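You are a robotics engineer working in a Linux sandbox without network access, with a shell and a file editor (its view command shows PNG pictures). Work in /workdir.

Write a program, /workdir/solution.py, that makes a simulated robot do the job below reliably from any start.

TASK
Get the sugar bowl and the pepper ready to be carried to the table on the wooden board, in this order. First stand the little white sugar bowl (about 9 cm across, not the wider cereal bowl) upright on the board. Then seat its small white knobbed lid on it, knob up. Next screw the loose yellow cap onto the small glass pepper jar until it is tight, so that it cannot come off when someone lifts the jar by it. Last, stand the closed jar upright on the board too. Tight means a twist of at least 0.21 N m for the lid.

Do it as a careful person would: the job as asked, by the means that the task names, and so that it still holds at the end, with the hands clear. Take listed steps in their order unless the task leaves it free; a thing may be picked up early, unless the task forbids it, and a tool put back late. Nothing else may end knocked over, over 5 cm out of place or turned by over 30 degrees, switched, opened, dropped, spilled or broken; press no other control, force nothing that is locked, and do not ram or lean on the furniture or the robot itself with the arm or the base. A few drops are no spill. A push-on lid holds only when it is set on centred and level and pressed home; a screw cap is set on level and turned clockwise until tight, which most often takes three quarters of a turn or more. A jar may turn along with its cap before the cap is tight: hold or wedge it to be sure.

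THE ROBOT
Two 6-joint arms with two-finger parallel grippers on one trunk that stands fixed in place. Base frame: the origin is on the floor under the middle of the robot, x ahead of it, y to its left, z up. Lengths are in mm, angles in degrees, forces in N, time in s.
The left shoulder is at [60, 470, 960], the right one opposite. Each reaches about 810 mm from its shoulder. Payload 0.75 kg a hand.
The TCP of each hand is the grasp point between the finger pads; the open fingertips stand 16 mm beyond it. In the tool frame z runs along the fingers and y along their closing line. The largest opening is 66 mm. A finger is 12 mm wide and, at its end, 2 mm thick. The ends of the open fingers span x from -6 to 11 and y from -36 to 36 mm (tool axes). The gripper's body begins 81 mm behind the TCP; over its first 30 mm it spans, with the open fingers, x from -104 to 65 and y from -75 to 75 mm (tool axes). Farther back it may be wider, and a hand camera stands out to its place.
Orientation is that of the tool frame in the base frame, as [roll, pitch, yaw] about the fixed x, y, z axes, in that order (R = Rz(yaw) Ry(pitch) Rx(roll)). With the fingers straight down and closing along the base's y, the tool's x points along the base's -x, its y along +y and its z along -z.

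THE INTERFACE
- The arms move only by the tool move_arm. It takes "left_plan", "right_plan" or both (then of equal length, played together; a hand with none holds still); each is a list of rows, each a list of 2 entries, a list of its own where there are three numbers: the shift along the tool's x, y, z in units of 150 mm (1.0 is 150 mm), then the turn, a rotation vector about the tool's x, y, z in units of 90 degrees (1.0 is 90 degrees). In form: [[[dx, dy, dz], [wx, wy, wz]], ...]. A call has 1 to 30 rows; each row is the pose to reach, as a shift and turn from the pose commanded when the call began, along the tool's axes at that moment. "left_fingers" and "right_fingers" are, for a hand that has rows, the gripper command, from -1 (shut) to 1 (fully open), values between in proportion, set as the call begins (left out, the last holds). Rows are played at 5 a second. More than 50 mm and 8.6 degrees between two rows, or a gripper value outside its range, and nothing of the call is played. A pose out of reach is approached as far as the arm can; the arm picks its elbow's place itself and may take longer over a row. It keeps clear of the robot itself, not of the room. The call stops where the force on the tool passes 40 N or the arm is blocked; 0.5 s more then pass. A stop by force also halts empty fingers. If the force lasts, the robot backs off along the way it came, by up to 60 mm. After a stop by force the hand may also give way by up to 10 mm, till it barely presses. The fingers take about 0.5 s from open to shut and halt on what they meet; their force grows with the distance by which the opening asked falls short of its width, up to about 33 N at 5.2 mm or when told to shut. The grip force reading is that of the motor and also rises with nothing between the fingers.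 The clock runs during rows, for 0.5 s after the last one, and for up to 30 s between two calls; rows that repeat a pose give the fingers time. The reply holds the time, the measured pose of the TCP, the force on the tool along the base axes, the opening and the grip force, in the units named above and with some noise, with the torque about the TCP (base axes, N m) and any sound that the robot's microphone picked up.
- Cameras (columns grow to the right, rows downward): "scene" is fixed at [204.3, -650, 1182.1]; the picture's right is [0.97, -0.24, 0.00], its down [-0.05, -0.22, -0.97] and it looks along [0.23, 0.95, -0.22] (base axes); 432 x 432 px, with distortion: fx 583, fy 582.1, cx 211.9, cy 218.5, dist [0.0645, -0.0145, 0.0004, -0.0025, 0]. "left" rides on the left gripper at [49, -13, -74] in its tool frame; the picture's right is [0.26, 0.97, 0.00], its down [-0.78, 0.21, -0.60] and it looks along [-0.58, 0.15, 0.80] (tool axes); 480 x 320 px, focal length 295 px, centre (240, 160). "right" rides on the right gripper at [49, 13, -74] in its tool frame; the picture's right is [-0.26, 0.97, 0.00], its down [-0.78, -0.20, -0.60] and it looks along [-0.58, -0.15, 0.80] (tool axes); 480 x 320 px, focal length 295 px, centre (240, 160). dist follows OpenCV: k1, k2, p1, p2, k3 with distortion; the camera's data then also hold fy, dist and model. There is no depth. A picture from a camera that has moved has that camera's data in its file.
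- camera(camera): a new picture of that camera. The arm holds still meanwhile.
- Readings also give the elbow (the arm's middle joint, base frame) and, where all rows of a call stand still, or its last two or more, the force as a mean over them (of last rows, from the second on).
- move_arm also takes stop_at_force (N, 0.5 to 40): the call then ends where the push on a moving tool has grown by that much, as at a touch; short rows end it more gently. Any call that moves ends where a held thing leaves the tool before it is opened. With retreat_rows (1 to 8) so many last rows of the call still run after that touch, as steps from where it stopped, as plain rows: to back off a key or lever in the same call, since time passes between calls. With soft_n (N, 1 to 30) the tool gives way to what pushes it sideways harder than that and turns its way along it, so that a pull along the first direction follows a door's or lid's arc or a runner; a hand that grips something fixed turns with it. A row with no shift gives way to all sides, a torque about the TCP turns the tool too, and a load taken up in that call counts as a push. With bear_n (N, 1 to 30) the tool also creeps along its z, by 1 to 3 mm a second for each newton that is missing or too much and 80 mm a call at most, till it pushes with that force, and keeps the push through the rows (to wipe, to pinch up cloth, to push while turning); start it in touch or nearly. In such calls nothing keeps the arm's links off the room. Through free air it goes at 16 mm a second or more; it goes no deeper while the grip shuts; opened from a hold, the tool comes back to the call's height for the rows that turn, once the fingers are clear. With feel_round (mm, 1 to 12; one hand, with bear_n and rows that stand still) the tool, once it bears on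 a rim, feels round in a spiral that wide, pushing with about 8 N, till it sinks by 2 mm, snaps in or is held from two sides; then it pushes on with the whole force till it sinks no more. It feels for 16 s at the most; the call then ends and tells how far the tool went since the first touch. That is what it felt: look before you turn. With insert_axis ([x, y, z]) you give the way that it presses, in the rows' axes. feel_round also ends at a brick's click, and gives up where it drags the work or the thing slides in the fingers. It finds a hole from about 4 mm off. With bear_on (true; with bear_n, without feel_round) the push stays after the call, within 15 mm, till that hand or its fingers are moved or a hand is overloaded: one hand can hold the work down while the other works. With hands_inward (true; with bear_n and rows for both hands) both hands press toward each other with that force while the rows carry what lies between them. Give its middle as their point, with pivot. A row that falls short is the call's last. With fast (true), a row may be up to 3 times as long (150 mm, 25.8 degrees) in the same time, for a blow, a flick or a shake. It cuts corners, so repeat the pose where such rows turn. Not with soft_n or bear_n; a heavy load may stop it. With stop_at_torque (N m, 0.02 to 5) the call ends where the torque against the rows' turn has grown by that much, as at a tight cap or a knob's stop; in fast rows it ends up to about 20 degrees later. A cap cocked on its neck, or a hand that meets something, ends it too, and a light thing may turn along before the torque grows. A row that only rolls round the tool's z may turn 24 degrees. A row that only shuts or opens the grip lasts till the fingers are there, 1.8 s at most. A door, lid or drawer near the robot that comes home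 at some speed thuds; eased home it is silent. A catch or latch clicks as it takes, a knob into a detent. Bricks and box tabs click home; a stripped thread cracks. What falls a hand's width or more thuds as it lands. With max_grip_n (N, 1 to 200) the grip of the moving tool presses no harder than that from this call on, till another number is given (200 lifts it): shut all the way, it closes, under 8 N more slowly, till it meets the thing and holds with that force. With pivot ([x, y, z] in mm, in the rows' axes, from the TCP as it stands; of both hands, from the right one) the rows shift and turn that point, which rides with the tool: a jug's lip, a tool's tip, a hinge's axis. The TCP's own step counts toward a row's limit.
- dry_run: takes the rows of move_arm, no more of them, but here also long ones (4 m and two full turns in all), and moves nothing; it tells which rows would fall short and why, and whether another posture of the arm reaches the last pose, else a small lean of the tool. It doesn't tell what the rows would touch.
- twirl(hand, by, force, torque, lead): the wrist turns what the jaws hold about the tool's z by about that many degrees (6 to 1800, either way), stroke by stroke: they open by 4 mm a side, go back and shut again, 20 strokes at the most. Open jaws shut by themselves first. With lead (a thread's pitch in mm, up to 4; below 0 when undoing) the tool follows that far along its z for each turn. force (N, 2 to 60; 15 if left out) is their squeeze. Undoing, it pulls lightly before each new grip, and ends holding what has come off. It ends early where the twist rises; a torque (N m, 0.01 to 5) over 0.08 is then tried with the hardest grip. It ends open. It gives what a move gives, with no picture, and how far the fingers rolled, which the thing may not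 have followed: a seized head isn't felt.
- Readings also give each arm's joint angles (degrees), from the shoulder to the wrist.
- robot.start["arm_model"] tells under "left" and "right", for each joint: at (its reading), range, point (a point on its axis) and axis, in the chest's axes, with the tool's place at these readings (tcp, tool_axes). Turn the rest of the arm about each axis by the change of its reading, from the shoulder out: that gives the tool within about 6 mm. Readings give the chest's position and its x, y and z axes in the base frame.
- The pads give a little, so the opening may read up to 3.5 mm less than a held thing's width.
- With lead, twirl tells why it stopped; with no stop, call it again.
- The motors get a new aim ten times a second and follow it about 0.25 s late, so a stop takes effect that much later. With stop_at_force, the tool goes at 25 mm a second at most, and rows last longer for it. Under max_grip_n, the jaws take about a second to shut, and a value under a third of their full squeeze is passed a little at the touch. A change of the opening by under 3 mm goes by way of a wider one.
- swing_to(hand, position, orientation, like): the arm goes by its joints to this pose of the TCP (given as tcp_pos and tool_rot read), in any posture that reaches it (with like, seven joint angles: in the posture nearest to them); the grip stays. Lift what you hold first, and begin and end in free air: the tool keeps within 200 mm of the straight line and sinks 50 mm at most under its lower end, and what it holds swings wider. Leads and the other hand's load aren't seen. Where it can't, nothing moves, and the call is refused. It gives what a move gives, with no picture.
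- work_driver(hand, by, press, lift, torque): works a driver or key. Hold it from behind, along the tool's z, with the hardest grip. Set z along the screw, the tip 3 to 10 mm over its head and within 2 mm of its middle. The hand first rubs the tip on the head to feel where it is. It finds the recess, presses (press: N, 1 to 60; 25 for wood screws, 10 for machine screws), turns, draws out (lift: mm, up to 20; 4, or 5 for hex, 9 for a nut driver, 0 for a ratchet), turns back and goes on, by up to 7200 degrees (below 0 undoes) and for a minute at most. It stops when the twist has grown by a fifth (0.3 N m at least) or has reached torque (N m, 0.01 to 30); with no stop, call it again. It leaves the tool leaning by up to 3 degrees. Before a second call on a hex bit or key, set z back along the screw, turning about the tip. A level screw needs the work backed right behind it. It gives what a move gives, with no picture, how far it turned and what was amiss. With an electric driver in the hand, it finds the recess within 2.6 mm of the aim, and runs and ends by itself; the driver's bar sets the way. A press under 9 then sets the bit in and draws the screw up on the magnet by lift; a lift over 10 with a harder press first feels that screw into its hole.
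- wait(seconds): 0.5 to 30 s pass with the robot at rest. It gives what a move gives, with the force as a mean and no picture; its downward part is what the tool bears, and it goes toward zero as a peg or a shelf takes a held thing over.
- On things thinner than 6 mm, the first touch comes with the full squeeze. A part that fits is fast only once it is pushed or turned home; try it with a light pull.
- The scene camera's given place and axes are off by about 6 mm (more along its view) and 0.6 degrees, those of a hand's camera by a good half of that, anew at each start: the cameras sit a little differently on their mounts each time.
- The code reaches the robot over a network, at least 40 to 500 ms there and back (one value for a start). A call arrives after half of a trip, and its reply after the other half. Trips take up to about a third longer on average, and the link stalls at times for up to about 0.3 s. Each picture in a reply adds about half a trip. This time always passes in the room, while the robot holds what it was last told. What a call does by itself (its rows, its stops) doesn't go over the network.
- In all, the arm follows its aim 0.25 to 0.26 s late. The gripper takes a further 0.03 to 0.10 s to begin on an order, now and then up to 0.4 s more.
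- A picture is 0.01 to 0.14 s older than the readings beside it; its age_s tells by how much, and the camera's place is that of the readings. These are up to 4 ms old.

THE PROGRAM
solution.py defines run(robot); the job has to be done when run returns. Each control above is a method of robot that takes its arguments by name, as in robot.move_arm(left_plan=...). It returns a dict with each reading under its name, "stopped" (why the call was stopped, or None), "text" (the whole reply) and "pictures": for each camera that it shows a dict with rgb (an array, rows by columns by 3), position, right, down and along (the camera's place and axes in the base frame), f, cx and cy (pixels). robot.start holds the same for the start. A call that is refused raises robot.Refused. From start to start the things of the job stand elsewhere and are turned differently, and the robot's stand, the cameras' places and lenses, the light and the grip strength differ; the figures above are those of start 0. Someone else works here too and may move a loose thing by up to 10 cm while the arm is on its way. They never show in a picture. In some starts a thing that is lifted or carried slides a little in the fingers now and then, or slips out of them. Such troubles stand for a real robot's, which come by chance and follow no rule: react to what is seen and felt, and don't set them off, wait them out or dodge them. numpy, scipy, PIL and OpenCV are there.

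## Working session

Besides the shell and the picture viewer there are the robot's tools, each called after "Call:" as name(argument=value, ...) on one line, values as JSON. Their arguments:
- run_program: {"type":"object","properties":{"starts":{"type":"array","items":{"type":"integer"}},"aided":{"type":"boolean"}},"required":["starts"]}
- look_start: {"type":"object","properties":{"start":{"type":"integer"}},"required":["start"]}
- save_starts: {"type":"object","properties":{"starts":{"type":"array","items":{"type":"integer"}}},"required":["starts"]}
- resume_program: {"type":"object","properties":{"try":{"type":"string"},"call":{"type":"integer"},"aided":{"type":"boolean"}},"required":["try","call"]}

Start 0 reads:
t: 0.0
left_tcp_pos: [274.4, 94.8, 1065.4]
left_tool_rot: [179.3, -0.4, 179.9]
left_wrist_force: [-0.3, 0.0, -0.4]
left_ft_torque: [0.01, 0.01, 0.01]
left_width: 65.8
left_grip_force: 0.1
left_joint angles: [60.3, 15.2, 0.0, 68.7, 0.1, 96.8, 60.1]
left_elbow: [129.4, 351.5, 1232.2]
right_tcp_pos: [276.7, -88.2, 1086.5]
right_tool_rot: [-179.4, -0.4, -179.9]
right_wrist_force: [1.4, 0.9, -0.4]
right_ft_torque: [0.05, -0.08, 0.01]
right_width: 66.0
right_grip_force: 0.0
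right_joint angles: [60.4, 17.5, 0.0, 61.3, 0.0, 101.9, 60.2]
right_elbow: [132.7, -341.1, 1229.2]
chest position: [-0.0, 0.3, 960.1]
chest axes: [[1.0, 0.0, 0.0], [0.0, 1.0, 0.0], [0.0, 0.0, 1.0]]
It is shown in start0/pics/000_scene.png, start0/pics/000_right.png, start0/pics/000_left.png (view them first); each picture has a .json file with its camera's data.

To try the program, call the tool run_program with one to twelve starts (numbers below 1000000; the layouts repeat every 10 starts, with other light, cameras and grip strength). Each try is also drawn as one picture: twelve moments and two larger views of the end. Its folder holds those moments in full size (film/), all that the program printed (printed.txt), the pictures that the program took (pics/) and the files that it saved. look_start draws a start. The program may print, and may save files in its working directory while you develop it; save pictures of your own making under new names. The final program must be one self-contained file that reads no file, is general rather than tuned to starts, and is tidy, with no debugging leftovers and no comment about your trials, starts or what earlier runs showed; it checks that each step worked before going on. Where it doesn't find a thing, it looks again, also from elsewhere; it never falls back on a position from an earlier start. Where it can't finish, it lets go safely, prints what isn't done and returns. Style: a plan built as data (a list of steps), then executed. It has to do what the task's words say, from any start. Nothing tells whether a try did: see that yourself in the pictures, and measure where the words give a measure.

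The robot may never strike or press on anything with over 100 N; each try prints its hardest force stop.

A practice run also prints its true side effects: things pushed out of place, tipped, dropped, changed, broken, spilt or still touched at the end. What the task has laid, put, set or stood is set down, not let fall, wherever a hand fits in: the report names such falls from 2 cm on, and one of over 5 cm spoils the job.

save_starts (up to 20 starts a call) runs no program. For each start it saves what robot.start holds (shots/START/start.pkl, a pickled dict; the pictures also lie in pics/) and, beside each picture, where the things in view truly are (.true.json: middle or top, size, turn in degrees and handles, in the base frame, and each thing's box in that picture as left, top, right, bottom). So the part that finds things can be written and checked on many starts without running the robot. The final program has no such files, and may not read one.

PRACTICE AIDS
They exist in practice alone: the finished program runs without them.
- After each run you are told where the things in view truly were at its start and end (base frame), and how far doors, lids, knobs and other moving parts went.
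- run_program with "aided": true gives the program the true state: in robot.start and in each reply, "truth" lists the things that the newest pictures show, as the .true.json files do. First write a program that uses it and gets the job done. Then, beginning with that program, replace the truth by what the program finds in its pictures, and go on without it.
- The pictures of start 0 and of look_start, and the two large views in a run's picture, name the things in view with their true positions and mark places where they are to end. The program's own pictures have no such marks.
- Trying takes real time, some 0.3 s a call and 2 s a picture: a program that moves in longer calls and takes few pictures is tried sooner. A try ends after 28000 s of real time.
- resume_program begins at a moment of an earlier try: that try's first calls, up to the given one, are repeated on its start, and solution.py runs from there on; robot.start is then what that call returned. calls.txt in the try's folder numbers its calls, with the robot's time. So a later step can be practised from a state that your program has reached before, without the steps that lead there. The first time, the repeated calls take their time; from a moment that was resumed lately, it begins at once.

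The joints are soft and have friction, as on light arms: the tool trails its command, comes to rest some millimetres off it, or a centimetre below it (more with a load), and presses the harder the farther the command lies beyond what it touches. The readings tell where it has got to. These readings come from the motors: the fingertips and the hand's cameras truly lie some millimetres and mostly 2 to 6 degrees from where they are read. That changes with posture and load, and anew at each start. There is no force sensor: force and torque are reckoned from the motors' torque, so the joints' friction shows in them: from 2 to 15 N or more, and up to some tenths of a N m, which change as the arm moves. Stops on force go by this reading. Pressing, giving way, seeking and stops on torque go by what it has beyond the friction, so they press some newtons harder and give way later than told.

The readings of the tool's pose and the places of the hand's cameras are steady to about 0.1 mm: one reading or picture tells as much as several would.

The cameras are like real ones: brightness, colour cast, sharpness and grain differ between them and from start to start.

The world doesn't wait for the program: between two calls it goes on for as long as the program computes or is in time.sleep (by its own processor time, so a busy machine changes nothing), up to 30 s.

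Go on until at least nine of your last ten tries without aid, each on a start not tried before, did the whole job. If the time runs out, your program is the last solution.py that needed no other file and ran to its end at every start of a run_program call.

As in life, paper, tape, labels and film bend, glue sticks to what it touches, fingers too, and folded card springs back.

```bash
cd /workdir; ls -laR . | head -50; cat start0/pics/*.json; nproc; free -g; python3 -c "import cv2, scipy, numpy; print(cv2.__version__, scipy.__version__, numpy.__version__)"; pip list 2>/dev/null
```

```text
.:
total 16
drwxr-xr-x  4 agent agent 4096 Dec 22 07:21 .
drwxr-xr-x 22 root  root  4096 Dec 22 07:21 ..
drwxr-xr-x  2 agent agent 4096 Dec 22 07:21 pics
drwxr-xr-x  3 agent agent 4096 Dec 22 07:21 start0

./pics:
total 8
drwxr-xr-x 2 agent agent 4096 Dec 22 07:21 .
drwxr-xr-x 4 agent agent 4096 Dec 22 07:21 ..

./start0:
total 12
drwxr-xr-x 3 agent agent 4096 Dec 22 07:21 .
drwxr-xr-x 4 agent agent 4096 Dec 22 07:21 ..
drwxr-xr-x 2 agent agent 4096 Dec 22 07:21 pics

./start0/pics:
total 848
drwxr-xr-x 2 agent agent   4096 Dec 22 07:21 .
drwxr-xr-x 3 agent agent   4096 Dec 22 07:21 ..
-rw-r--r-- 1 agent agent    194 Jan  1  1970 000_left.json
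-rw-r--r-- 1 agent agent 283618 Jan  1  1970 000_left.png
-rw-r--r-- 1 agent agent    197 Jan  1  1970 000_right.json
-rw-r--r-- 1 agent agent 267831 Jan  1  1970 000_right.png
-rw-r--r-- 1 agent agent    273 Jan  1  1970 000_scene.json
-rw-r--r-- 1 agent agent 287191 Jan  1  1970 000_scene.png
{"position": [226.7, 80.5, 1140.2], "right": [-0.2539, 0.9671, 0.0133], "down": [0.7802, 0.1968, 0.5938], "along": [0.5717, 0.1612, -0.8044], "f": 295.2, "cx": 240.0, "cy": 160.0, "age_s": 0.04}{"position": [228.4, -73.6, 1159.6], "right": [0.2541, 0.967, -0.0119], "down": [0.7797, -0.1976, 0.5941], "along": [0.5722, -0.1603, -0.8043], "f": 295.2, "cx": 240.0, "cy": 160.0, "age_s": 0.049}{"position": [204.3, -650.0, 1182.1], "right": [0.971, -0.2391, 0.0], "down": [-0.0531, -0.2156, -0.975], "along": [0.2331, 0.9468, -0.222], "f": 583.0, "cx": 211.9, "cy": 218.5, "fy": 582.1, "dist": [0.0645, -0.0145, 0.0004, -0.0025, 0], "model": "radial", "age_s": 0.049}2
               total        used        free      shared  buff/cache   available
Mem:               3           0           3           0           0           3
Swap:              0           0           0
4.12.0 1.16.1 2.3.5
```

View /workdir/start0/pics/000_scene.png

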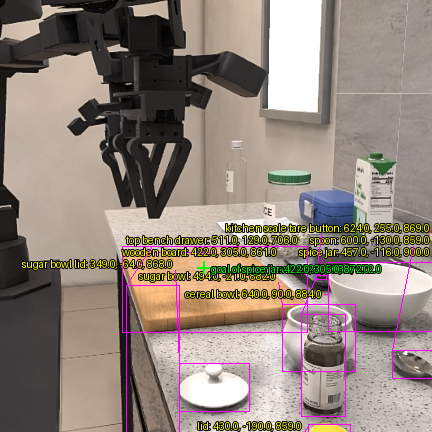

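View /workdir/start0/pics/000_right.png

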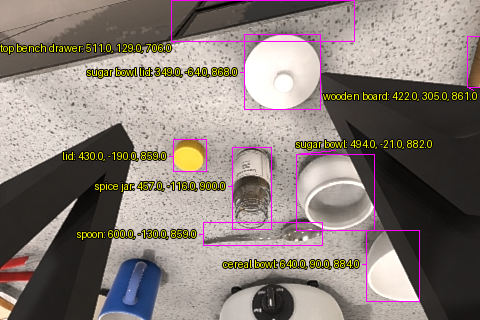

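View /workdir/start0/pics/000_left.png

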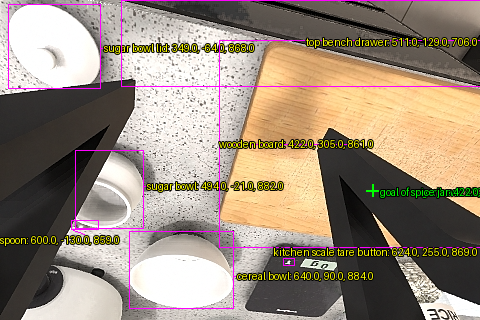

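Call:
save_starts(starts=[0,1,2,3,4,5,6,7,8,9,10,11,12,13,14,15,16,17,18,19])

```text
shots/0: start.pkl, pics/000_scene.true.json, pics/000_right.true.json, pics/000_left.true.json
shots/1: start.pkl, pics/000_scene.true.json, pics/000_right.true.json, pics/000_left.true.json
shots/2: start.pkl, pics/000_scene.true.json, pics/000_right.true.json, pics/000_left.true.json
shots/3: start.pkl, pics/000_scene.true.json, pics/000_right.true.json, pics/000_left.true.json
shots/4: start.pkl, pics/000_scene.true.json, pics/000_right.true.json, pics/000_left.true.json
shots/5: start.pkl, pics/000_scene.true.json, pics/000_right.true.json, pics/000_left.true.json
shots/6: start.pkl, pics/000_scene.true.json, pics/000_right.true.json, pics/000_left.true.json
shots/7: start.pkl, pics/000_scene.true.json, pics/000_right.true.json, pics/000_left.true.json
shots/8: start.pkl, pics/000_scene.true.json, pics/000_right.true.json, pics/000_left.true.json
shots/9: start.pkl, pics/000_scene.true.json, pics/000_right.true.json, pics/000_left.true.json
shots/10: start.pkl, pics/000_scene.true.json, pics/000_right.true.json, pics/000_left.true.json
shots/11: start.pkl, pics/000_scene.true.json, pics/000_right.true.json, pics/000_left.true.json
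shots/12: start.pkl, pics/000_scene.true.json, pics/000_right.true.json, pics/000_left.true.json
shots/13: start.pkl, pics/000_scene.true.json, pics/000_right.true.json, pics/000_left.true.json
shots/14: start.pkl, pics/000_scene.true.json, pics/000_right.true.json, pics/000_left.true.json
shots/15: start.pkl, pics/000_scene.true.json, pics/000_right.true.json, pics/000_left.true.json
shots/16: start.pkl, pics/000_scene.true.json, pics/000_right.true.json, pics/000_left.true.json
shots/17: start.pkl, pics/000_scene.true.json, pics/000_right.true.json, pics/000_left.true.json
shots/18: start.pkl, pics/000_scene.true.json, pics/000_right.true.json, pics/000_left.true.json
shots/19: start.pkl, pics/000_scene.true.json, pics/000_right.true.json, pics/000_left.true.json
```

```bash
cd /workdir; ls shots/0 shots/0/pics; cat shots/0/pics/*.true.json; python3 -c "
import pickle
s=pickle.load(open('shots/0/start.pkl','rb'))
for k,v in s.items():
    if k=='pictures':
        for c,p in v.items(): print(c,{a:(b if a!='rgb' else b.shape) for a,b in p.items()})
    else: print(k,v)
"
```

```text
shots/0:
pics
start.pkl

shots/0/pics:
000_left.json
000_left.png
000_left.true.json
000_right.json
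000_right.png
000_right.true.json
000_scene.json
000_scene.png
000_scene.true.json
{"time_s": 0.0, "things": [{"name": "sugar bowl", "centre": [494.0, -21.0, 882.0], "size": [89.0, 89.0, 65.0], "yaw": -104.0, "tilt": 0, "foot_top_z": [850.0, 915.0], "box": [75, 150, 143, 228]}, {"name": "chopping board", "top": [422.0, 305.0, 872.0], "size": [331.0, 225.0], "yaw": 90.0}, {"name": "sugar bowl lid", "centre": [349.0, -64.0, 868.0], "size": [78.0, 78.0, 36.0], "yaw": -107.0, "tilt": 0, "foot_top_z": [850.0, 886.0], "handles": [[349.0, -64.0, 882.0]], "box": [8, 4, 100, 88]}, {"name": "spice jar", "centre": [457.0, -116.0, 900.0], "size": [43.0, 43.0, 100.0], "yaw": -84.0, "tilt": 0, "foot_top_z": [850.0, 950.0]}, {"name": "lid", "centre": [430.0, -190.0, 859.0], "size": [39.0, 39.0, 18.0], "yaw": 90.0, "tilt": 0, "foot_top_z": [850.0, 868.0]}, {"name": "wooden board", "centre": [422.0, 305.0, 861.0], "size": [360.0, 250.0, 22.0], "yaw": 90.0, "tilt": 0, "foot_top_z": [850.0, 872.0], "box": [219, 40, 480, 247]}, {"name": "spoon", "centre": [600.0, -130.0, 859.0], "size": [189.0, 39.0, 18.0], "yaw": 94.0, "tilt": 0, "foot_top_z": [850.0, 868.0], "handles": [[602.0, -156.0, 858.0]], "box": [71, 220, 98, 229]}, {"name": "cereal bowl", "centre": [640.0, 90.0, 884.0], "size": [150.0, 148.0, 68.0], "yaw": -90.0, "tilt": 0, "foot_top_z": [850.0, 918.0], "box": [129, 231, 233, 308]}, {"name": "top bench drawer", "centre": [511.0, 129.0, 706.0], "handles": [[305.0, 132.0, 814.0]], "moves": "slides", "axis": [-1.0, 0.0, 0.0], "now": 0.0, "shut_open": [0.0, 400.0], "box": [121, 0, 480, 86]}, {"name": "kitchen scale tare button", "centre": [624.0, 255.0, 869.0], "handles": [[624.0, 255.0, 871.0]], "moves": "slides", "axis": [0.0, 0.0, -1.0], "now": -0.0, "shut_open": [0.0, 2.0], "box":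 [283, 258, 294, 265]}]}{"time_s": 0.0, "things": [{"name": "sugar bowl", "centre": [494.0, -21.0, 882.0], "size": [89.0, 89.0, 65.0], "yaw": -104.0, "tilt": 0, "foot_top_z": [850.0, 915.0], "box": [296, 154, 374, 230]}, {"name": "chopping board", "top": [422.0, 305.0, 872.0], "size": [331.0, 225.0], "yaw": 90.0}, {"name": "sugar bowl lid", "centre": [349.0, -64.0, 868.0], "size": [78.0, 78.0, 36.0], "yaw": -107.0, "tilt": 0, "foot_top_z": [850.0, 886.0], "handles": [[349.0, -64.0, 882.0]], "box": [244, 34, 320, 109]}, {"name": "spice jar", "centre": [457.0, -116.0, 900.0], "size": [43.0, 43.0, 100.0], "yaw": -84.0, "tilt": 0, "foot_top_z": [850.0, 950.0], "box": [232, 147, 271, 229]}, {"name": "lid", "centre": [430.0, -190.0, 859.0], "size": [39.0, 39.0, 18.0], "yaw": 90.0, "tilt": 0, "foot_top_z": [850.0, 868.0], "box": [173, 139, 206, 171]}, {"name": "wooden board", "centre": [422.0, 305.0, 861.0], "size": [360.0, 250.0, 22.0], "yaw": 90.0, "tilt": 0, "foot_top_z": [850.0, 872.0], "box": [467, 36, 480, 87]}, {"name": "spoon", "centre": [600.0, -130.0, 859.0], "size": [189.0, 39.0, 18.0], "yaw": 94.0, "tilt": 0, "foot_top_z": [850.0, 868.0], "handles": [[602.0, -156.0, 858.0]], "box": [203, 222, 322, 245]}, {"name": "cereal bowl", "centre": [640.0, 90.0, 884.0], "size": [150.0, 148.0, 68.0], "yaw": -90.0, "tilt": 0, "foot_top_z": [850.0, 918.0], "box": [366, 230, 419, 301]}, {"name": "top bench drawer", "centre": [511.0, 129.0, 706.0], "handles": [[305.0, 132.0, 814.0]], "moves": "slides", "axis": [-1.0, 0.0, 0.0], "now": 0.0, "shut_open": [0.0, 400.0], "box": [171, 0, 354, 41]}, {"name": "kitchen scale tare button", "centre": [624.0, 255.0, 869.0], "handles": [[624.0, 255.0, 871.0]], "moves": "slides", "axis": [0.0, 0.0, -1.0], "now": -0.0, "shut_open": [0.0, 2.0]}]}{"time_s":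 0.0, "things": [{"name": "sugar bowl", "centre": [494.0, -21.0, 882.0], "size": [89.0, 89.0, 65.0], "yaw": -104.0, "tilt": 0, "foot_top_z": [850.0, 915.0], "box": [282, 304, 355, 371]}, {"name": "chopping board", "top": [422.0, 305.0, 872.0], "size": [331.0, 225.0], "yaw": 90.0}, {"name": "sugar bowl lid", "centre": [349.0, -64.0, 868.0], "size": [78.0, 78.0, 36.0], "yaw": -107.0, "tilt": 0, "foot_top_z": [850.0, 886.0], "handles": [[349.0, -64.0, 882.0]], "box": [179, 363, 249, 411]}, {"name": "spice jar", "centre": [457.0, -116.0, 900.0], "size": [43.0, 43.0, 100.0], "yaw": -84.0, "tilt": 0, "foot_top_z": [850.0, 950.0], "box": [301, 314, 345, 416]}, {"name": "lid", "centre": [430.0, -190.0, 859.0], "size": [39.0, 39.0, 18.0], "yaw": 90.0, "tilt": 0, "foot_top_z": [850.0, 868.0], "box": [308, 424, 350, 441]}, {"name": "wooden board", "centre": [422.0, 305.0, 861.0], "size": [360.0, 250.0, 22.0], "yaw": 90.0, "tilt": 0, "foot_top_z": [850.0, 872.0], "box": [122, 246, 307, 332]}, {"name": "spoon", "centre": [600.0, -130.0, 859.0], "size": [189.0, 39.0, 18.0], "yaw": 94.0, "tilt": 0, "foot_top_z": [850.0, 868.0], "handles": [[602.0, -156.0, 858.0]], "box": [392, 350, 435, 378]}, {"name": "cereal bowl", "centre": [640.0, 90.0, 884.0], "size": [150.0, 148.0, 68.0], "yaw": -90.0, "tilt": 0, "foot_top_z": [850.0, 918.0], "box": [328, 262, 434, 331]}, {"name": "top bench drawer", "centre": [511.0, 129.0, 706.0], "handles": [[305.0, 132.0, 814.0]], "moves": "slides", "axis": [-1.0, 0.0, 0.0], "now": 0.0, "shut_open": [0.0, 400.0], "box": [126, 285, 179, 441]}, {"name": "kitchen scale tare button", "centre": [624.0, 255.0, 869.0], "handles": [[624.0, 255.0, 871.0]], "moves": "slides", "axis": [0.0, 0.0, -1.0], "now": -0.0, "shut_open": [0.0, 2.0], "box": [316, 275, 326, 279]}]}stopped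 None
text t: 0.0
left_tcp_pos: [274.4, 94.8, 1065.4]
left_tool_rot: [179.3, -0.4, 179.9]
left_wrist_force: [-0.3, 0.0, -0.4]
left_ft_torque: [0.01, 0.01, 0.01]
left_width: 65.8
left_grip_force: 0.1
left_joint angles: [60.3, 15.2, 0.0, 68.7, 0.1, 96.8, 60.1]
left_elbow: [129.4, 351.5, 1232.2]
right_tcp_pos: [276.7, -88.2, 1086.5]
right_tool_rot: [-179.4, -0.4, -179.9]
right_wrist_force: [1.4, 0.9, -0.4]
right_ft_torque: [0.05, -0.08, 0.01]
right_width: 66.0
right_grip_force: 0.0
right_joint angles: [60.4, 17.5, 0.0, 61.3, 0.0, 101.9, 60.2]
right_elbow: [132.7, -341.1, 1229.2]
chest position: [-0.0, 0.3, 960.1]
chest axes: [[1.0, 0.0, 0.0], [0.0, 1.0, 0.0], [0.0, 0.0, 1.0]]
t 0.0
left_tcp_pos [274.4, 94.8, 1065.4]
left_tool_rot [179.3, -0.4, 179.9]
left_wrist_force [-0.3, 0.0, -0.4]
left_ft_torque [0.01, 0.01, 0.01]
left_width 65.8
left_grip_force 0.1
left_joint angles [60.3, 15.2, 0.0, 68.7, 0.1, 96.8, 60.1]
left_elbow [129.4, 351.5, 1232.2]
right_tcp_pos [276.7, -88.2, 1086.5]
right_tool_rot [-179.4, -0.4, -179.9]
right_wrist_force [1.4, 0.9, -0.4]
right_ft_torque [0.05, -0.08, 0.01]
right_width 66.0
right_grip_force 0.0
right_joint angles [60.4, 17.5, 0.0, 61.3, 0.0, 101.9, 60.2]
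right_elbow [132.7, -341.1, 1229.2]
chest position [-0.0, 0.3, 960.1]
chest axes [[1.0, 0.0, 0.0], [0.0, 1.0, 0.0], [0.0, 0.0, 1.0]]
scene {'position': array([ 204.3, -650. , 1182.1]), 'right': array([ 0.971 , -0.2391,  0.    ]), 'down': array([-0.0531, -0.2156, -0.975 ]), 'along': array([ 0.2331,  0.9468, -0.222 ]), 'f': 583.0, 'cx': 211.9, 'cy': 218.5, 'fy': 582.1, 'dist': array([ 0.0645, -0.0145,  0.0004, -0.0025,  0.    ]), 'model': 'radial', 'age_s': 0.049, 'rgb': (432, 432, 3)}
right {'position': array([ 228.4,  -73.6, 1159.6]), 'right': array([ 0.2541,  0.967 , -0.0119]), 'down': array([ 0.7797, -0.1976,  0.5941]), 'along': array([ 0.5722, -0.1603, -0.8043]), 'f': 295.2, 'cx': 240.0, 'cy': 160.0, 'age_s': 0.049, 'rgb': (320, 480, 3)}
left {'position': array([ 226.7,   80.5, 1140.2]), 'right': array([-0.2539,  0.9671,  0.0133]), 'down': array([0.7802, 0.1968, 0.5938]), 'along': array([ 0.5717,  0.1612, -0.8044]), 'f': 295.2, 'cx': 240.0, 'cy': 160.0, 'age_s': 0.04, 'rgb': (320, 480, 3)}
arm_model {'left': {'at': [60.26, 15.25, 0.0, 68.75, 0.05, 96.81, 60.13], 'range': [[-175.0, 175.0], [-104.0, 70.0], [0.0, 0.0], [2.0, 178.0], [-175.0, 175.0], [-105.0, 126.0], [-175.0, 175.0]], 'point': [[60.0, 470.0, -48.0], [60.0, 470.0, 0.0], [60.0, 470.0, 0.0], [127.6, 351.6, 273.8], [226.3, 178.9, 294.7], [275.7, 92.6, 305.2], [274.8, 93.8, 200.4]], 'axis': [[0.0, 0.0, -1.0], [0.8683, 0.4961, 0.0], [0.0, 0.0, 0.0], [0.8683, 0.4961, 0.0], [-0.4934, 0.8635, -0.1046], [0.8683, 0.496, -0.0009], [0.0078, -0.0118, 0.9999]], 'slides': [False, False, False, False, False, False, False], 'tcp': [274.2, 94.9, 105.4], 'tool_axes': [[-1.0, 0.0014, 0.007], [0.0015, 0.9999, 0.0118], [-0.007, 0.0118, -0.9999]]}, 'right': {'at': [60.42, 17.53, 0.0, 61.31, 0.04, 101.91, 60.24], 'range': [[-175.0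, 175.0], [-104.0, 70.0], [0.0, 0.0], [2.0, 178.0], [-175.0, 175.0], [-105.0, 126.0], [-175.0, 175.0]], 'point': [[60.0, -470.0, -48.1], [60.0, -470.0, 0.0], [60.0, -470.0, 0.0], [132.6, -342.0, 268.1], [229.5, -171.4, 306.8], [277.9, -86.0, 326.2], [277.2, -87.2, 221.5]], 'axis': [[0.0, 0.0, 1.0], [-0.8697, 0.4936, 0.0], [0.0, 0.0, 0.0], [-0.8697, 0.4936, 0.0], [0.4843, 0.8532, 0.1936], [-0.8698, 0.4935, 0.0008], [-0.0071, -0.011, -0.9999]], 'slides': [False, False, False, False, False, False, False], 'tcp': [276.6, -88.2, 126.5], 'tool_axes': [[-1.0, -0.0025, 0.0064], [-0.0025, 0.9999, -0.011], [-0.0063, -0.011, -0.9999]]}}
```

```bash
cd /workdir; mkdir -p dev; cat > dev/sum.py <<'E'
import pickle, json, numpy as np, cv2
for s in range(20):
    st=pickle.load(open(f'shots/{s}/start.pkl','rb'))
    t=json.load(open(f'shots/{s}/pics/000_scene.true.json'))['things']
    print(s, st['left_tcp_pos'], st['right_tcp_pos'], st['pictures']['scene']['position'], st['pictures']['scene']['along'], st['pictures']['scene']['f'])
    for x in t:
        if 'size' in x and 'centre' in x: print('    ',x['name'],x['centre'],x['size'],x['yaw'],x['foot_top_z'])
for g in range(4):
    rows=[]
    for s in range(g*5,g*5+5):
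        st=pickle.load(open(f'shots/{s}/start.pkl','rb'))
        p=st['pictures']
        a=cv2.resize(p['scene']['rgb'],(320,320),interpolation=cv2.INTER_AREA)
        rows.append(np.hstack([a,p['right']['rgb'],p['left']['rgb']]))
    cv2.imwrite(f'dev/m{g}.png',np.vstack(rows)[...,::-1])
E
python3 dev/sum.py
```

```text
0 [274.4, 94.8, 1065.4] [276.7, -88.2, 1086.5] [ 204.3 -650.  1182.1] [ 0.2331  0.9468 -0.222 ] 583.0
     sugar bowl [494.0, -21.0, 882.0] [89.0, 89.0, 65.0] -104.0 [850.0, 915.0]
     sugar bowl lid [349.0, -64.0, 868.0] [78.0, 78.0, 36.0] -107.0 [850.0, 886.0]
     spice jar [457.0, -116.0, 900.0] [43.0, 43.0, 100.0] -84.0 [850.0, 950.0]
     lid [430.0, -190.0, 859.0] [39.0, 39.0, 18.0] 90.0 [850.0, 868.0]
     wooden board [422.0, 305.0, 861.0] [360.0, 250.0, 22.0] 90.0 [850.0, 872.0]
     spoon [600.0, -130.0, 859.0] [189.0, 39.0, 18.0] 94.0 [850.0, 868.0]
     cereal bowl [640.0, 90.0, 884.0] [150.0, 148.0, 68.0] -90.0 [850.0, 918.0]
1 [279.3, 78.7, 1066.1] [308.1, -175.9, 1066.9] [ 103.3 -545.4 1474.9] [ 0.3172  0.7435 -0.5887] 548.3
     sugar bowl [500.0, -50.0, 882.0] [89.0, 89.0, 65.0] 90.0 [850.0, 915.0]
     sugar bowl lid [348.0, -55.0, 868.0] [78.0, 78.0, 36.0] -118.0 [850.0, 886.0]
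     spice jar [435.0, -162.0, 900.0] [43.0, 43.0, 100.0] -63.0 [850.0, 950.0]
     lid [430.0, -240.0, 859.0] [39.0, 39.0, 18.0] 90.0 [850.0, 868.0]
     wooden board [435.0, 200.0, 861.0] [360.0, 250.0, 22.0] 90.0 [850.0, 872.0]
     spoon [600.0, -180.0, 859.0] [189.0, 39.0, 18.0] 94.0 [850.0, 868.0]
     cereal bowl [640.0, 40.0, 884.0] [150.0, 148.0, 68.0] -90.0 [850.0, 918.0]
2 [316.5, 159.1, 1066.8] [276.7, -85.2, 1065.9] [ 566.4 -522.8 1452.5] [-0.3552  0.7122 -0.6055] 510.4
     sugar bowl [448.0, -17.0, 882.0] [89.0, 89.0, 65.0] -91.0 [850.0, 915.0]
     sugar bowl lid [344.0, -11.0, 868.0] [78.0, 78.0, 36.0] 178.0 [850.0, 886.0]
     spice jar [386.0, -121.0, 900.0] [43.0, 43.0, 100.0] 119.0 [850.0, 950.0]
     wooden board [435.0, 250.0, 861.0] [360.0, 250.0, 22.0] 90.0 [850.0, 872.0]
     lid [430.0, -190.0, 859.0] [39.0, 39.0, 18.0] 90.0 [850.0, 868.0]
     cereal bowl [640.0, 90.0, 884.0] [150.0, 148.0, 68.0] -90.0 [850.0, 918.0]
     spoon [600.0, -130.0, 859.0] [189.0, 39.0, 18.0] 94.0 [850.0, 868.0]
3 [261.1, 126.4, 1112.7] [348.1, -692.8, 1051.0] [ 117.3 -803.1 1810.7] [ 0.1907  0.5845 -0.7887] 362.4
     sugar bowl [487.0, -2.0, 882.0] [89.0, 89.0, 65.0] -165.0 [850.0, 915.0]
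     sugar bowl lid [339.0, 65.0, 868.0] [78.0, 78.0, 36.0] -52.0 [850.0, 886.0]
     spice jar [488.0, -139.0, 900.0] [43.0, 43.0, 100.0] 88.0 [850.0, 950.0]
     tongs [596.0, -564.0, 865.0] [269.0, 45.0, 30.0] 90.0 [850.0, 880.0]
     wooden board [408.0, 363.0, 861.0] [360.0, 250.0, 22.0] 95.0 [850.0, 872.0]
     side plate [710.0, -730.0, 860.0] [200.0, 197.0, 20.0] -90.0 [850.0, 870.0]
     lid [430.0, -190.0, 859.0] [39.0, 39.0, 18.0] 90.0 [850.0, 868.0]
     cereal bowl [640.0, 90.0, 884.0] [150.0, 148.0, 68.0] -90.0 [850.0, 918.0]
4 [308.2, 175.1, 1113.1] [277.8, -83.2, 1065.3] [ 809.2 -221.8 1561.1] [-0.5942  0.3642 -0.7171] 457.3
     sugar bowl [439.0, 51.0, 882.0] [89.0, 89.0, 65.0] 2.0 [850.0, 915.0]
     sugar bowl lid [331.0, 40.0, 868.0] [78.0, 78.0, 36.0] 6.0 [850.0, 886.0]
     spice jar [345.0, -81.0, 900.0] [43.0, 43.0, 100.0] 143.0 [850.0, 950.0]
     lid [430.0, -140.0, 859.0] [39.0, 39.0, 18.0] 90.0 [850.0, 868.0]
     wooden board [435.0, 300.0, 861.0] [360.0, 250.0, 22.0] 90.0 [850.0, 872.0]
     spoon [600.0, -80.0, 859.0] [189.0, 39.0, 18.0] 94.0 [850.0, 868.0]
     cereal bowl [640.0, 140.0, 884.0] [150.0, 148.0, 68.0] -90.0 [850.0, 918.0]
5 [270.5, 105.6, 1065.2] [314.6, -163.2, 1066.8] [ 875.6  502.3 1977.6] [-0.4801 -0.3582 -0.8008] 583.0
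     sugar bowl [500.0, 0.0, 882.0] [89.0, 89.0, 65.0] 90.0 [850.0, 915.0]
     sugar bowl lid [351.0, 3.0, 868.0] [78.0, 78.0, 36.0] -175.0 [850.0, 886.0]
     spice jar [343.0, -160.0, 900.0] [43.0, 43.0, 100.0] 54.0 [850.0, 950.0]
     lid [430.0, -190.0, 859.0] [39.0, 39.0, 18.0] 90.0 [850.0, 868.0]
     wooden board [435.0, 250.0, 861.0] [360.0, 250.0, 22.0] 90.0 [850.0, 872.0]
     spoon [600.0, -130.0, 859.0] [189.0, 39.0, 18.0] 94.0 [850.0, 868.0]
     cereal bowl [640.0, 90.0, 884.0] [150.0, 148.0, 68.0] -90.0 [850.0, 918.0]
     mug [650.0, -350.0, 897.0] [116.0, 78.0, 95.0] 150.0 [850.0, 945.0]
6 [312.1, 168.4, 1066.7] [282.8, -63.6, 1065.3] [ 858.4  631.5 2004.4] [-0.4068 -0.4191 -0.8117] 583.0
     sugar bowl [550.0, 50.0, 882.0] [89.0, 89.0, 65.0] 90.0 [850.0, 915.0]
     sugar bowl lid [435.0, 24.0, 868.0] [78.0, 78.0, 36.0] 179.0 [850.0, 886.0]
     spice jar [389.0, -119.0, 900.0] [43.0, 43.0, 100.0] 72.0 [850.0, 950.0]
     lid [480.0, -140.0, 859.0] [39.0, 39.0, 18.0] 90.0 [850.0, 868.0]
     wooden board [485.0, 300.0, 861.0] [360.0, 250.0, 22.0] 90.0 [850.0, 872.0]
     spoon [650.0, -80.0, 859.0] [189.0, 39.0, 18.0] 94.0 [850.0, 868.0]
     cereal bowl [690.0, 140.0, 884.0] [150.0, 148.0, 68.0] -90.0 [850.0, 918.0]
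7 [305.4, 179.6, 1066.6] [279.6, -75.3, 1065.3] [ 681.8  590.  1629.4] [-0.382  -0.5137 -0.7682] 549.0
     sugar bowl [482.0, 58.0, 882.0] [89.0, 89.0, 65.0] 5.0 [850.0, 915.0]
     sugar bowl lid [351.0, 49.0, 868.0] [78.0, 78.0, 36.0] 14.0 [850.0, 886.0]
     spice jar [462.0, -73.0, 900.0] [43.0, 43.0, 100.0] 21.0 [850.0, 950.0]
     lid [430.0, -140.0, 859.0] [39.0, 39.0, 18.0] 90.0 [850.0, 868.0]
     wooden board [435.0, 300.0, 861.0] [360.0, 250.0, 22.0] 90.0 [850.0, 872.0]
     spoon [600.0, -80.0, 859.0] [189.0, 39.0, 18.0] 94.0 [850.0, 868.0]
     cereal bowl [640.0, 140.0, 884.0] [150.0, 148.0, 68.0] -90.0 [850.0, 918.0]
8 [321.3, 149.4, 1066.0] [266.3, -115.7, 1115.5] [ 160.1 1196.6 1639.4] [ 0.1476 -0.8155 -0.5596] 583.0
     sugar bowl [453.0, -2.0, 882.0] [89.0, 89.0, 65.0] -26.0 [850.0, 915.0]
     sugar bowl lid [331.0, -11.0, 868.0] [78.0, 78.0, 36.0] 1.0 [850.0, 886.0]
     spice jar [463.0, -118.0, 900.0] [43.0, 43.0, 100.0] 137.0 [850.0, 950.0]
     lid [430.0, -190.0, 859.0] [39.0, 39.0, 18.0] 90.0 [850.0, 868.0]
     wooden board [416.0, 369.0, 861.0] [360.0, 250.0, 22.0] -87.0 [850.0, 872.0]
     cereal bowl [640.0, 90.0, 884.0] [150.0, 148.0, 68.0] -90.0 [850.0, 918.0]
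     spoon [600.0, -130.0, 859.0] [189.0, 39.0, 18.0] 94.0 [850.0, 868.0]
9 [273.6, 97.0, 1065.9] [314.8, -162.0, 1087.5] [-158.6 -361.  1463. ] [ 0.6038  0.5228 -0.6017] 495.6
     sugar bowl [477.0, -110.0, 882.0] [89.0, 89.0, 65.0] 88.0 [850.0, 915.0]
     sugar bowl lid [362.0, -38.0, 868.0] [78.0, 78.0, 36.0] 173.0 [850.0, 886.0]
     spice jar [367.0, -178.0, 900.0] [43.0, 43.0, 100.0] -32.0 [850.0, 950.0]
     lid [430.0, -190.0, 859.0] [39.0, 39.0, 18.0] 90.0 [850.0, 868.0]
     wooden board [435.0, 250.0, 861.0] [360.0, 250.0, 22.0] 90.0 [850.0, 872.0]
     spoon [600.0, -130.0, 859.0] [189.0, 39.0, 18.0] 94.0 [850.0, 868.0]
     cereal bowl [640.0, 90.0, 884.0] [150.0, 148.0, 68.0] -90.0 [850.0, 918.0]
     mug [650.0, -350.0, 897.0] [116.0, 78.0, 95.0] 150.0 [850.0, 945.0]
10 [270.6, 104.7, 1065.6] [274.7, -93.6, 1065.4] [  29.  -656.8 1826.4] [ 0.283   0.6607 -0.6953] 583.0
     sugar bowl [494.0, -21.0, 882.0] [89.0, 89.0, 65.0] -104.0 [850.0, 915.0]
     sugar bowl lid [349.0, -64.0, 868.0] [78.0, 78.0, 36.0] -107.0 [850.0, 886.0]
     spice jar [457.0, -116.0, 900.0] [43.0, 43.0, 100.0] -84.0 [850.0, 950.0]
     lid [430.0, -190.0, 859.0] [39.0, 39.0, 18.0] 90.0 [850.0, 868.0]
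     wooden board [422.0, 305.0, 861.0] [360.0, 250.0, 22.0] 90.0 [850.0, 872.0]
     spoon [600.0, -130.0, 859.0] [189.0, 39.0, 18.0] 94.0 [850.0, 868.0]
     cereal bowl [640.0, 90.0, 884.0] [150.0, 148.0, 68.0] -90.0 [850.0, 918.0]
11 [275.3, 91.1, 1066.2] [319.4, -153.4, 1066.7] [ 358.3 -936.9 1593.6] [-0.0055  0.8524 -0.5229] 583.0
     sugar bowl [500.0, -50.0, 882.0] [89.0, 89.0, 65.0] 90.0 [850.0, 915.0]
     sugar bowl lid [348.0, -55.0, 868.0] [78.0, 78.0, 36.0] -118.0 [850.0, 886.0]
     spice jar [435.0, -162.0, 900.0] [43.0, 43.0, 100.0] -63.0 [850.0, 950.0]
     lid [430.0, -240.0, 859.0] [39.0, 39.0, 18.0] 90.0 [850.0, 868.0]
     wooden board [435.0, 200.0, 861.0] [360.0, 250.0, 22.0] 90.0 [850.0, 872.0]
     spoon [600.0, -180.0, 859.0] [189.0, 39.0, 18.0] 94.0 [850.0, 868.0]
     cereal bowl [640.0, 40.0, 884.0] [150.0, 148.0, 68.0] -90.0 [850.0, 918.0]
12 [275.6, 90.8, 1087.4] [267.0, -113.3, 1066.8] [ 820.9  236.1 1656.2] [-0.5858 -0.1635 -0.7938] 492.7
     sugar bowl [448.0, -17.0, 882.0] [89.0, 89.0, 65.0] -91.0 [850.0, 915.0]
     sugar bowl lid [344.0, -11.0, 868.0] [78.0, 78.0, 36.0] 178.0 [850.0, 886.0]
     spice jar [386.0, -121.0, 900.0] [43.0, 43.0, 100.0] 119.0 [850.0, 950.0]
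     lid [430.0, -190.0, 859.0] [39.0, 39.0, 18.0] 90.0 [850.0, 868.0]
     wooden board [435.0, 250.0, 861.0] [360.0, 250.0, 22.0] 90.0 [850.0, 872.0]
     spoon [600.0, -130.0, 859.0] [189.0, 39.0, 18.0] 94.0 [850.0, 868.0]
     cereal bowl [640.0, 90.0, 884.0] [150.0, 148.0, 68.0] -90.0 [850.0, 918.0]
13 [323.1, 145.9, 1066.3] [274.5, -94.1, 1066.0] [ 845.5  538.9 1626. ] [-0.5734 -0.4301 -0.6973] 427.8
     sugar bowl [487.0, -2.0, 882.0] [89.0, 89.0, 65.0] -165.0 [850.0, 915.0]
     sugar bowl lid [339.0, 65.0, 868.0] [78.0, 78.0, 36.0] -52.0 [850.0, 886.0]
     spice jar [488.0, -139.0, 900.0] [43.0, 43.0, 100.0] 88.0 [850.0, 950.0]
     lid [430.0, -190.0, 859.0] [39.0, 39.0, 18.0] 90.0 [850.0, 868.0]
     wooden board [408.0, 363.0, 861.0] [360.0, 250.0, 22.0] 94.0 [850.0, 872.0]
     cereal bowl [640.0, 90.0, 884.0] [150.0, 148.0, 68.0] -90.0 [850.0, 918.0]
     spoon [600.0, -130.0, 859.0] [189.0, 39.0, 18.0] 94.0 [850.0, 868.0]
14 [317.5, 157.5, 1066.1] [284.5, -55.8, 1064.8] [ 660.4 -404.  1510. ] [-0.4727  0.5805 -0.663 ] 453.5
     sugar bowl [439.0, 51.0, 882.0] [89.0, 89.0, 65.0] 2.0 [850.0, 915.0]
     sugar bowl lid [331.0, 40.0, 868.0] [78.0, 78.0, 36.0] 6.0 [850.0, 886.0]
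     spice jar [345.0, -81.0, 900.0] [43.0, 43.0, 100.0] 143.0 [850.0, 950.0]
     lid [430.0, -140.0, 859.0] [39.0, 39.0, 18.0] 90.0 [850.0, 868.0]
     wooden board [435.0, 300.0, 861.0] [360.0, 250.0, 22.0] 90.0 [850.0, 872.0]
     spoon [600.0, -80.0, 859.0] [189.0, 39.0, 18.0] 94.0 [850.0, 868.0]
     cereal bowl [640.0, 140.0, 884.0] [150.0, 148.0, 68.0] -90.0 [850.0, 918.0]
15 [315.0, 162.8, 1065.8] [274.1, -94.7, 1065.4] [ 835.9 -745.2 1621. ] [-0.494   0.6709 -0.553 ] 583.0
     sugar bowl [500.0, 0.0, 882.0] [89.0, 89.0, 65.0] 90.0 [850.0, 915.0]
     sugar bowl lid [351.0, 3.0, 868.0] [78.0, 78.0, 36.0] -175.0 [850.0, 886.0]
     spice jar [343.0, -160.0, 900.0] [43.0, 43.0, 100.0] 54.0 [850.0, 950.0]
     wooden board [435.0, 250.0, 861.0] [360.0, 250.0, 22.0] 90.0 [850.0, 872.0]
     lid [430.0, -190.0, 859.0] [39.0, 39.0, 18.0] 90.0 [850.0, 868.0]
     cereal bowl [640.0, 90.0, 884.0] [150.0, 148.0, 68.0] -90.0 [850.0, 918.0]
     spoon [600.0, -130.0, 859.0] [189.0, 39.0, 18.0] 94.0 [850.0, 868.0]
16 [260.4, 129.0, 1109.1] [280.4, -72.7, 1065.4] [ 601.1 -275.7 1707.1] [-0.2535  0.4515 -0.8555] 512.8
     sugar bowl [550.0, 50.0, 882.0] [89.0, 89.0, 65.0] 90.0 [850.0, 915.0]
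     sugar bowl lid [435.0, 24.0, 868.0] [78.0, 78.0, 36.0] 179.0 [850.0, 886.0]
     spice jar [389.0, -119.0, 900.0] [43.0, 43.0, 100.0] 72.0 [850.0, 950.0]
     lid [480.0, -140.0, 859.0] [39.0, 39.0, 18.0] 90.0 [850.0, 868.0]
     wooden board [485.0, 300.0, 861.0] [360.0, 250.0, 22.0] 90.0 [850.0, 872.0]
     spoon [650.0, -80.0, 859.0] [189.0, 39.0, 18.0] 94.0 [850.0, 868.0]
17 [260.7, 127.9, 1115.6] [284.5, -56.5, 1064.8] [ 318.6  773.4 1543.6] [ 0.0198 -0.7056 -0.7083] 458.0
     sugar bowl [482.0, 58.0, 882.0] [89.0, 89.0, 65.0] 5.0 [850.0, 915.0]
     sugar bowl lid [351.0, 49.0, 868.0] [78.0, 78.0, 36.0] 14.0 [850.0, 886.0]
     spice jar [462.0, -73.0, 900.0] [43.0, 43.0, 100.0] 21.0 [850.0, 950.0]
     lid [430.0, -140.0, 859.0] [39.0, 39.0, 18.0] 90.0 [850.0, 868.0]
     wooden board [435.0, 300.0, 861.0] [360.0, 250.0, 22.0] 90.0 [850.0, 872.0]
     spoon [600.0, -80.0, 859.0] [189.0, 39.0, 18.0] 94.0 [850.0, 868.0]
     cereal bowl [640.0, 140.0, 884.0] [150.0, 148.0, 68.0] -90.0 [850.0, 918.0]
18 [302.4, 184.7, 1131.0] [276.9, -85.6, 1066.0] [ 846.   373.9 1702.3] [-0.5748 -0.2408 -0.7821] 427.0
     sugar bowl [453.0, -2.0, 882.0] [89.0, 89.0, 65.0] -26.0 [850.0, 915.0]
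     sugar bowl lid [331.0, -11.0, 868.0] [78.0, 78.0, 36.0] 1.0 [850.0, 886.0]
     spice jar [463.0, -118.0, 900.0] [43.0, 43.0, 100.0] 137.0 [850.0, 950.0]
     lid [430.0, -190.0, 859.0] [39.0, 39.0, 18.0] 90.0 [850.0, 868.0]
     wooden board [416.0, 369.0, 861.0] [360.0, 250.0, 22.0] -87.0 [850.0, 872.0]
     spoon [600.0, -130.0, 859.0] [189.0, 39.0, 18.0] 94.0 [850.0, 868.0]
     cereal bowl [640.0, 90.0, 884.0] [150.0, 148.0, 68.0] -90.0 [850.0, 918.0]
19 [271.7, 101.8, 1066.3] [355.7, -220.1, 1066.0] [-167.3 -322.8 1513.2] [ 0.6278  0.4687 -0.6215] 467.7
     sugar bowl [477.0, -110.0, 882.0] [89.0, 89.0, 65.0] 88.0 [850.0, 915.0]
     sugar bowl lid [362.0, -38.0, 868.0] [78.0, 78.0, 36.0] 173.0 [850.0, 886.0]
     spice jar [367.0, -178.0, 900.0] [43.0, 43.0, 100.0] -32.0 [850.0, 950.0]
     lid [430.0, -190.0, 859.0] [39.0, 39.0, 18.0] 90.0 [850.0, 868.0]
     wooden board [435.0, 250.0, 861.0] [360.0, 250.0, 22.0] 90.0 [850.0, 872.0]
     spoon [600.0, -130.0, 859.0] [189.0, 39.0, 18.0] 94.0 [850.0, 868.0]
     mug [650.0, -350.0, 897.0] [116.0, 78.0, 95.0] 150.0 [850.0, 945.0]
     cereal bowl [640.0, 90.0, 884.0] [150.0, 148.0, 68.0] -90.0 [850.0, 918.0]
```

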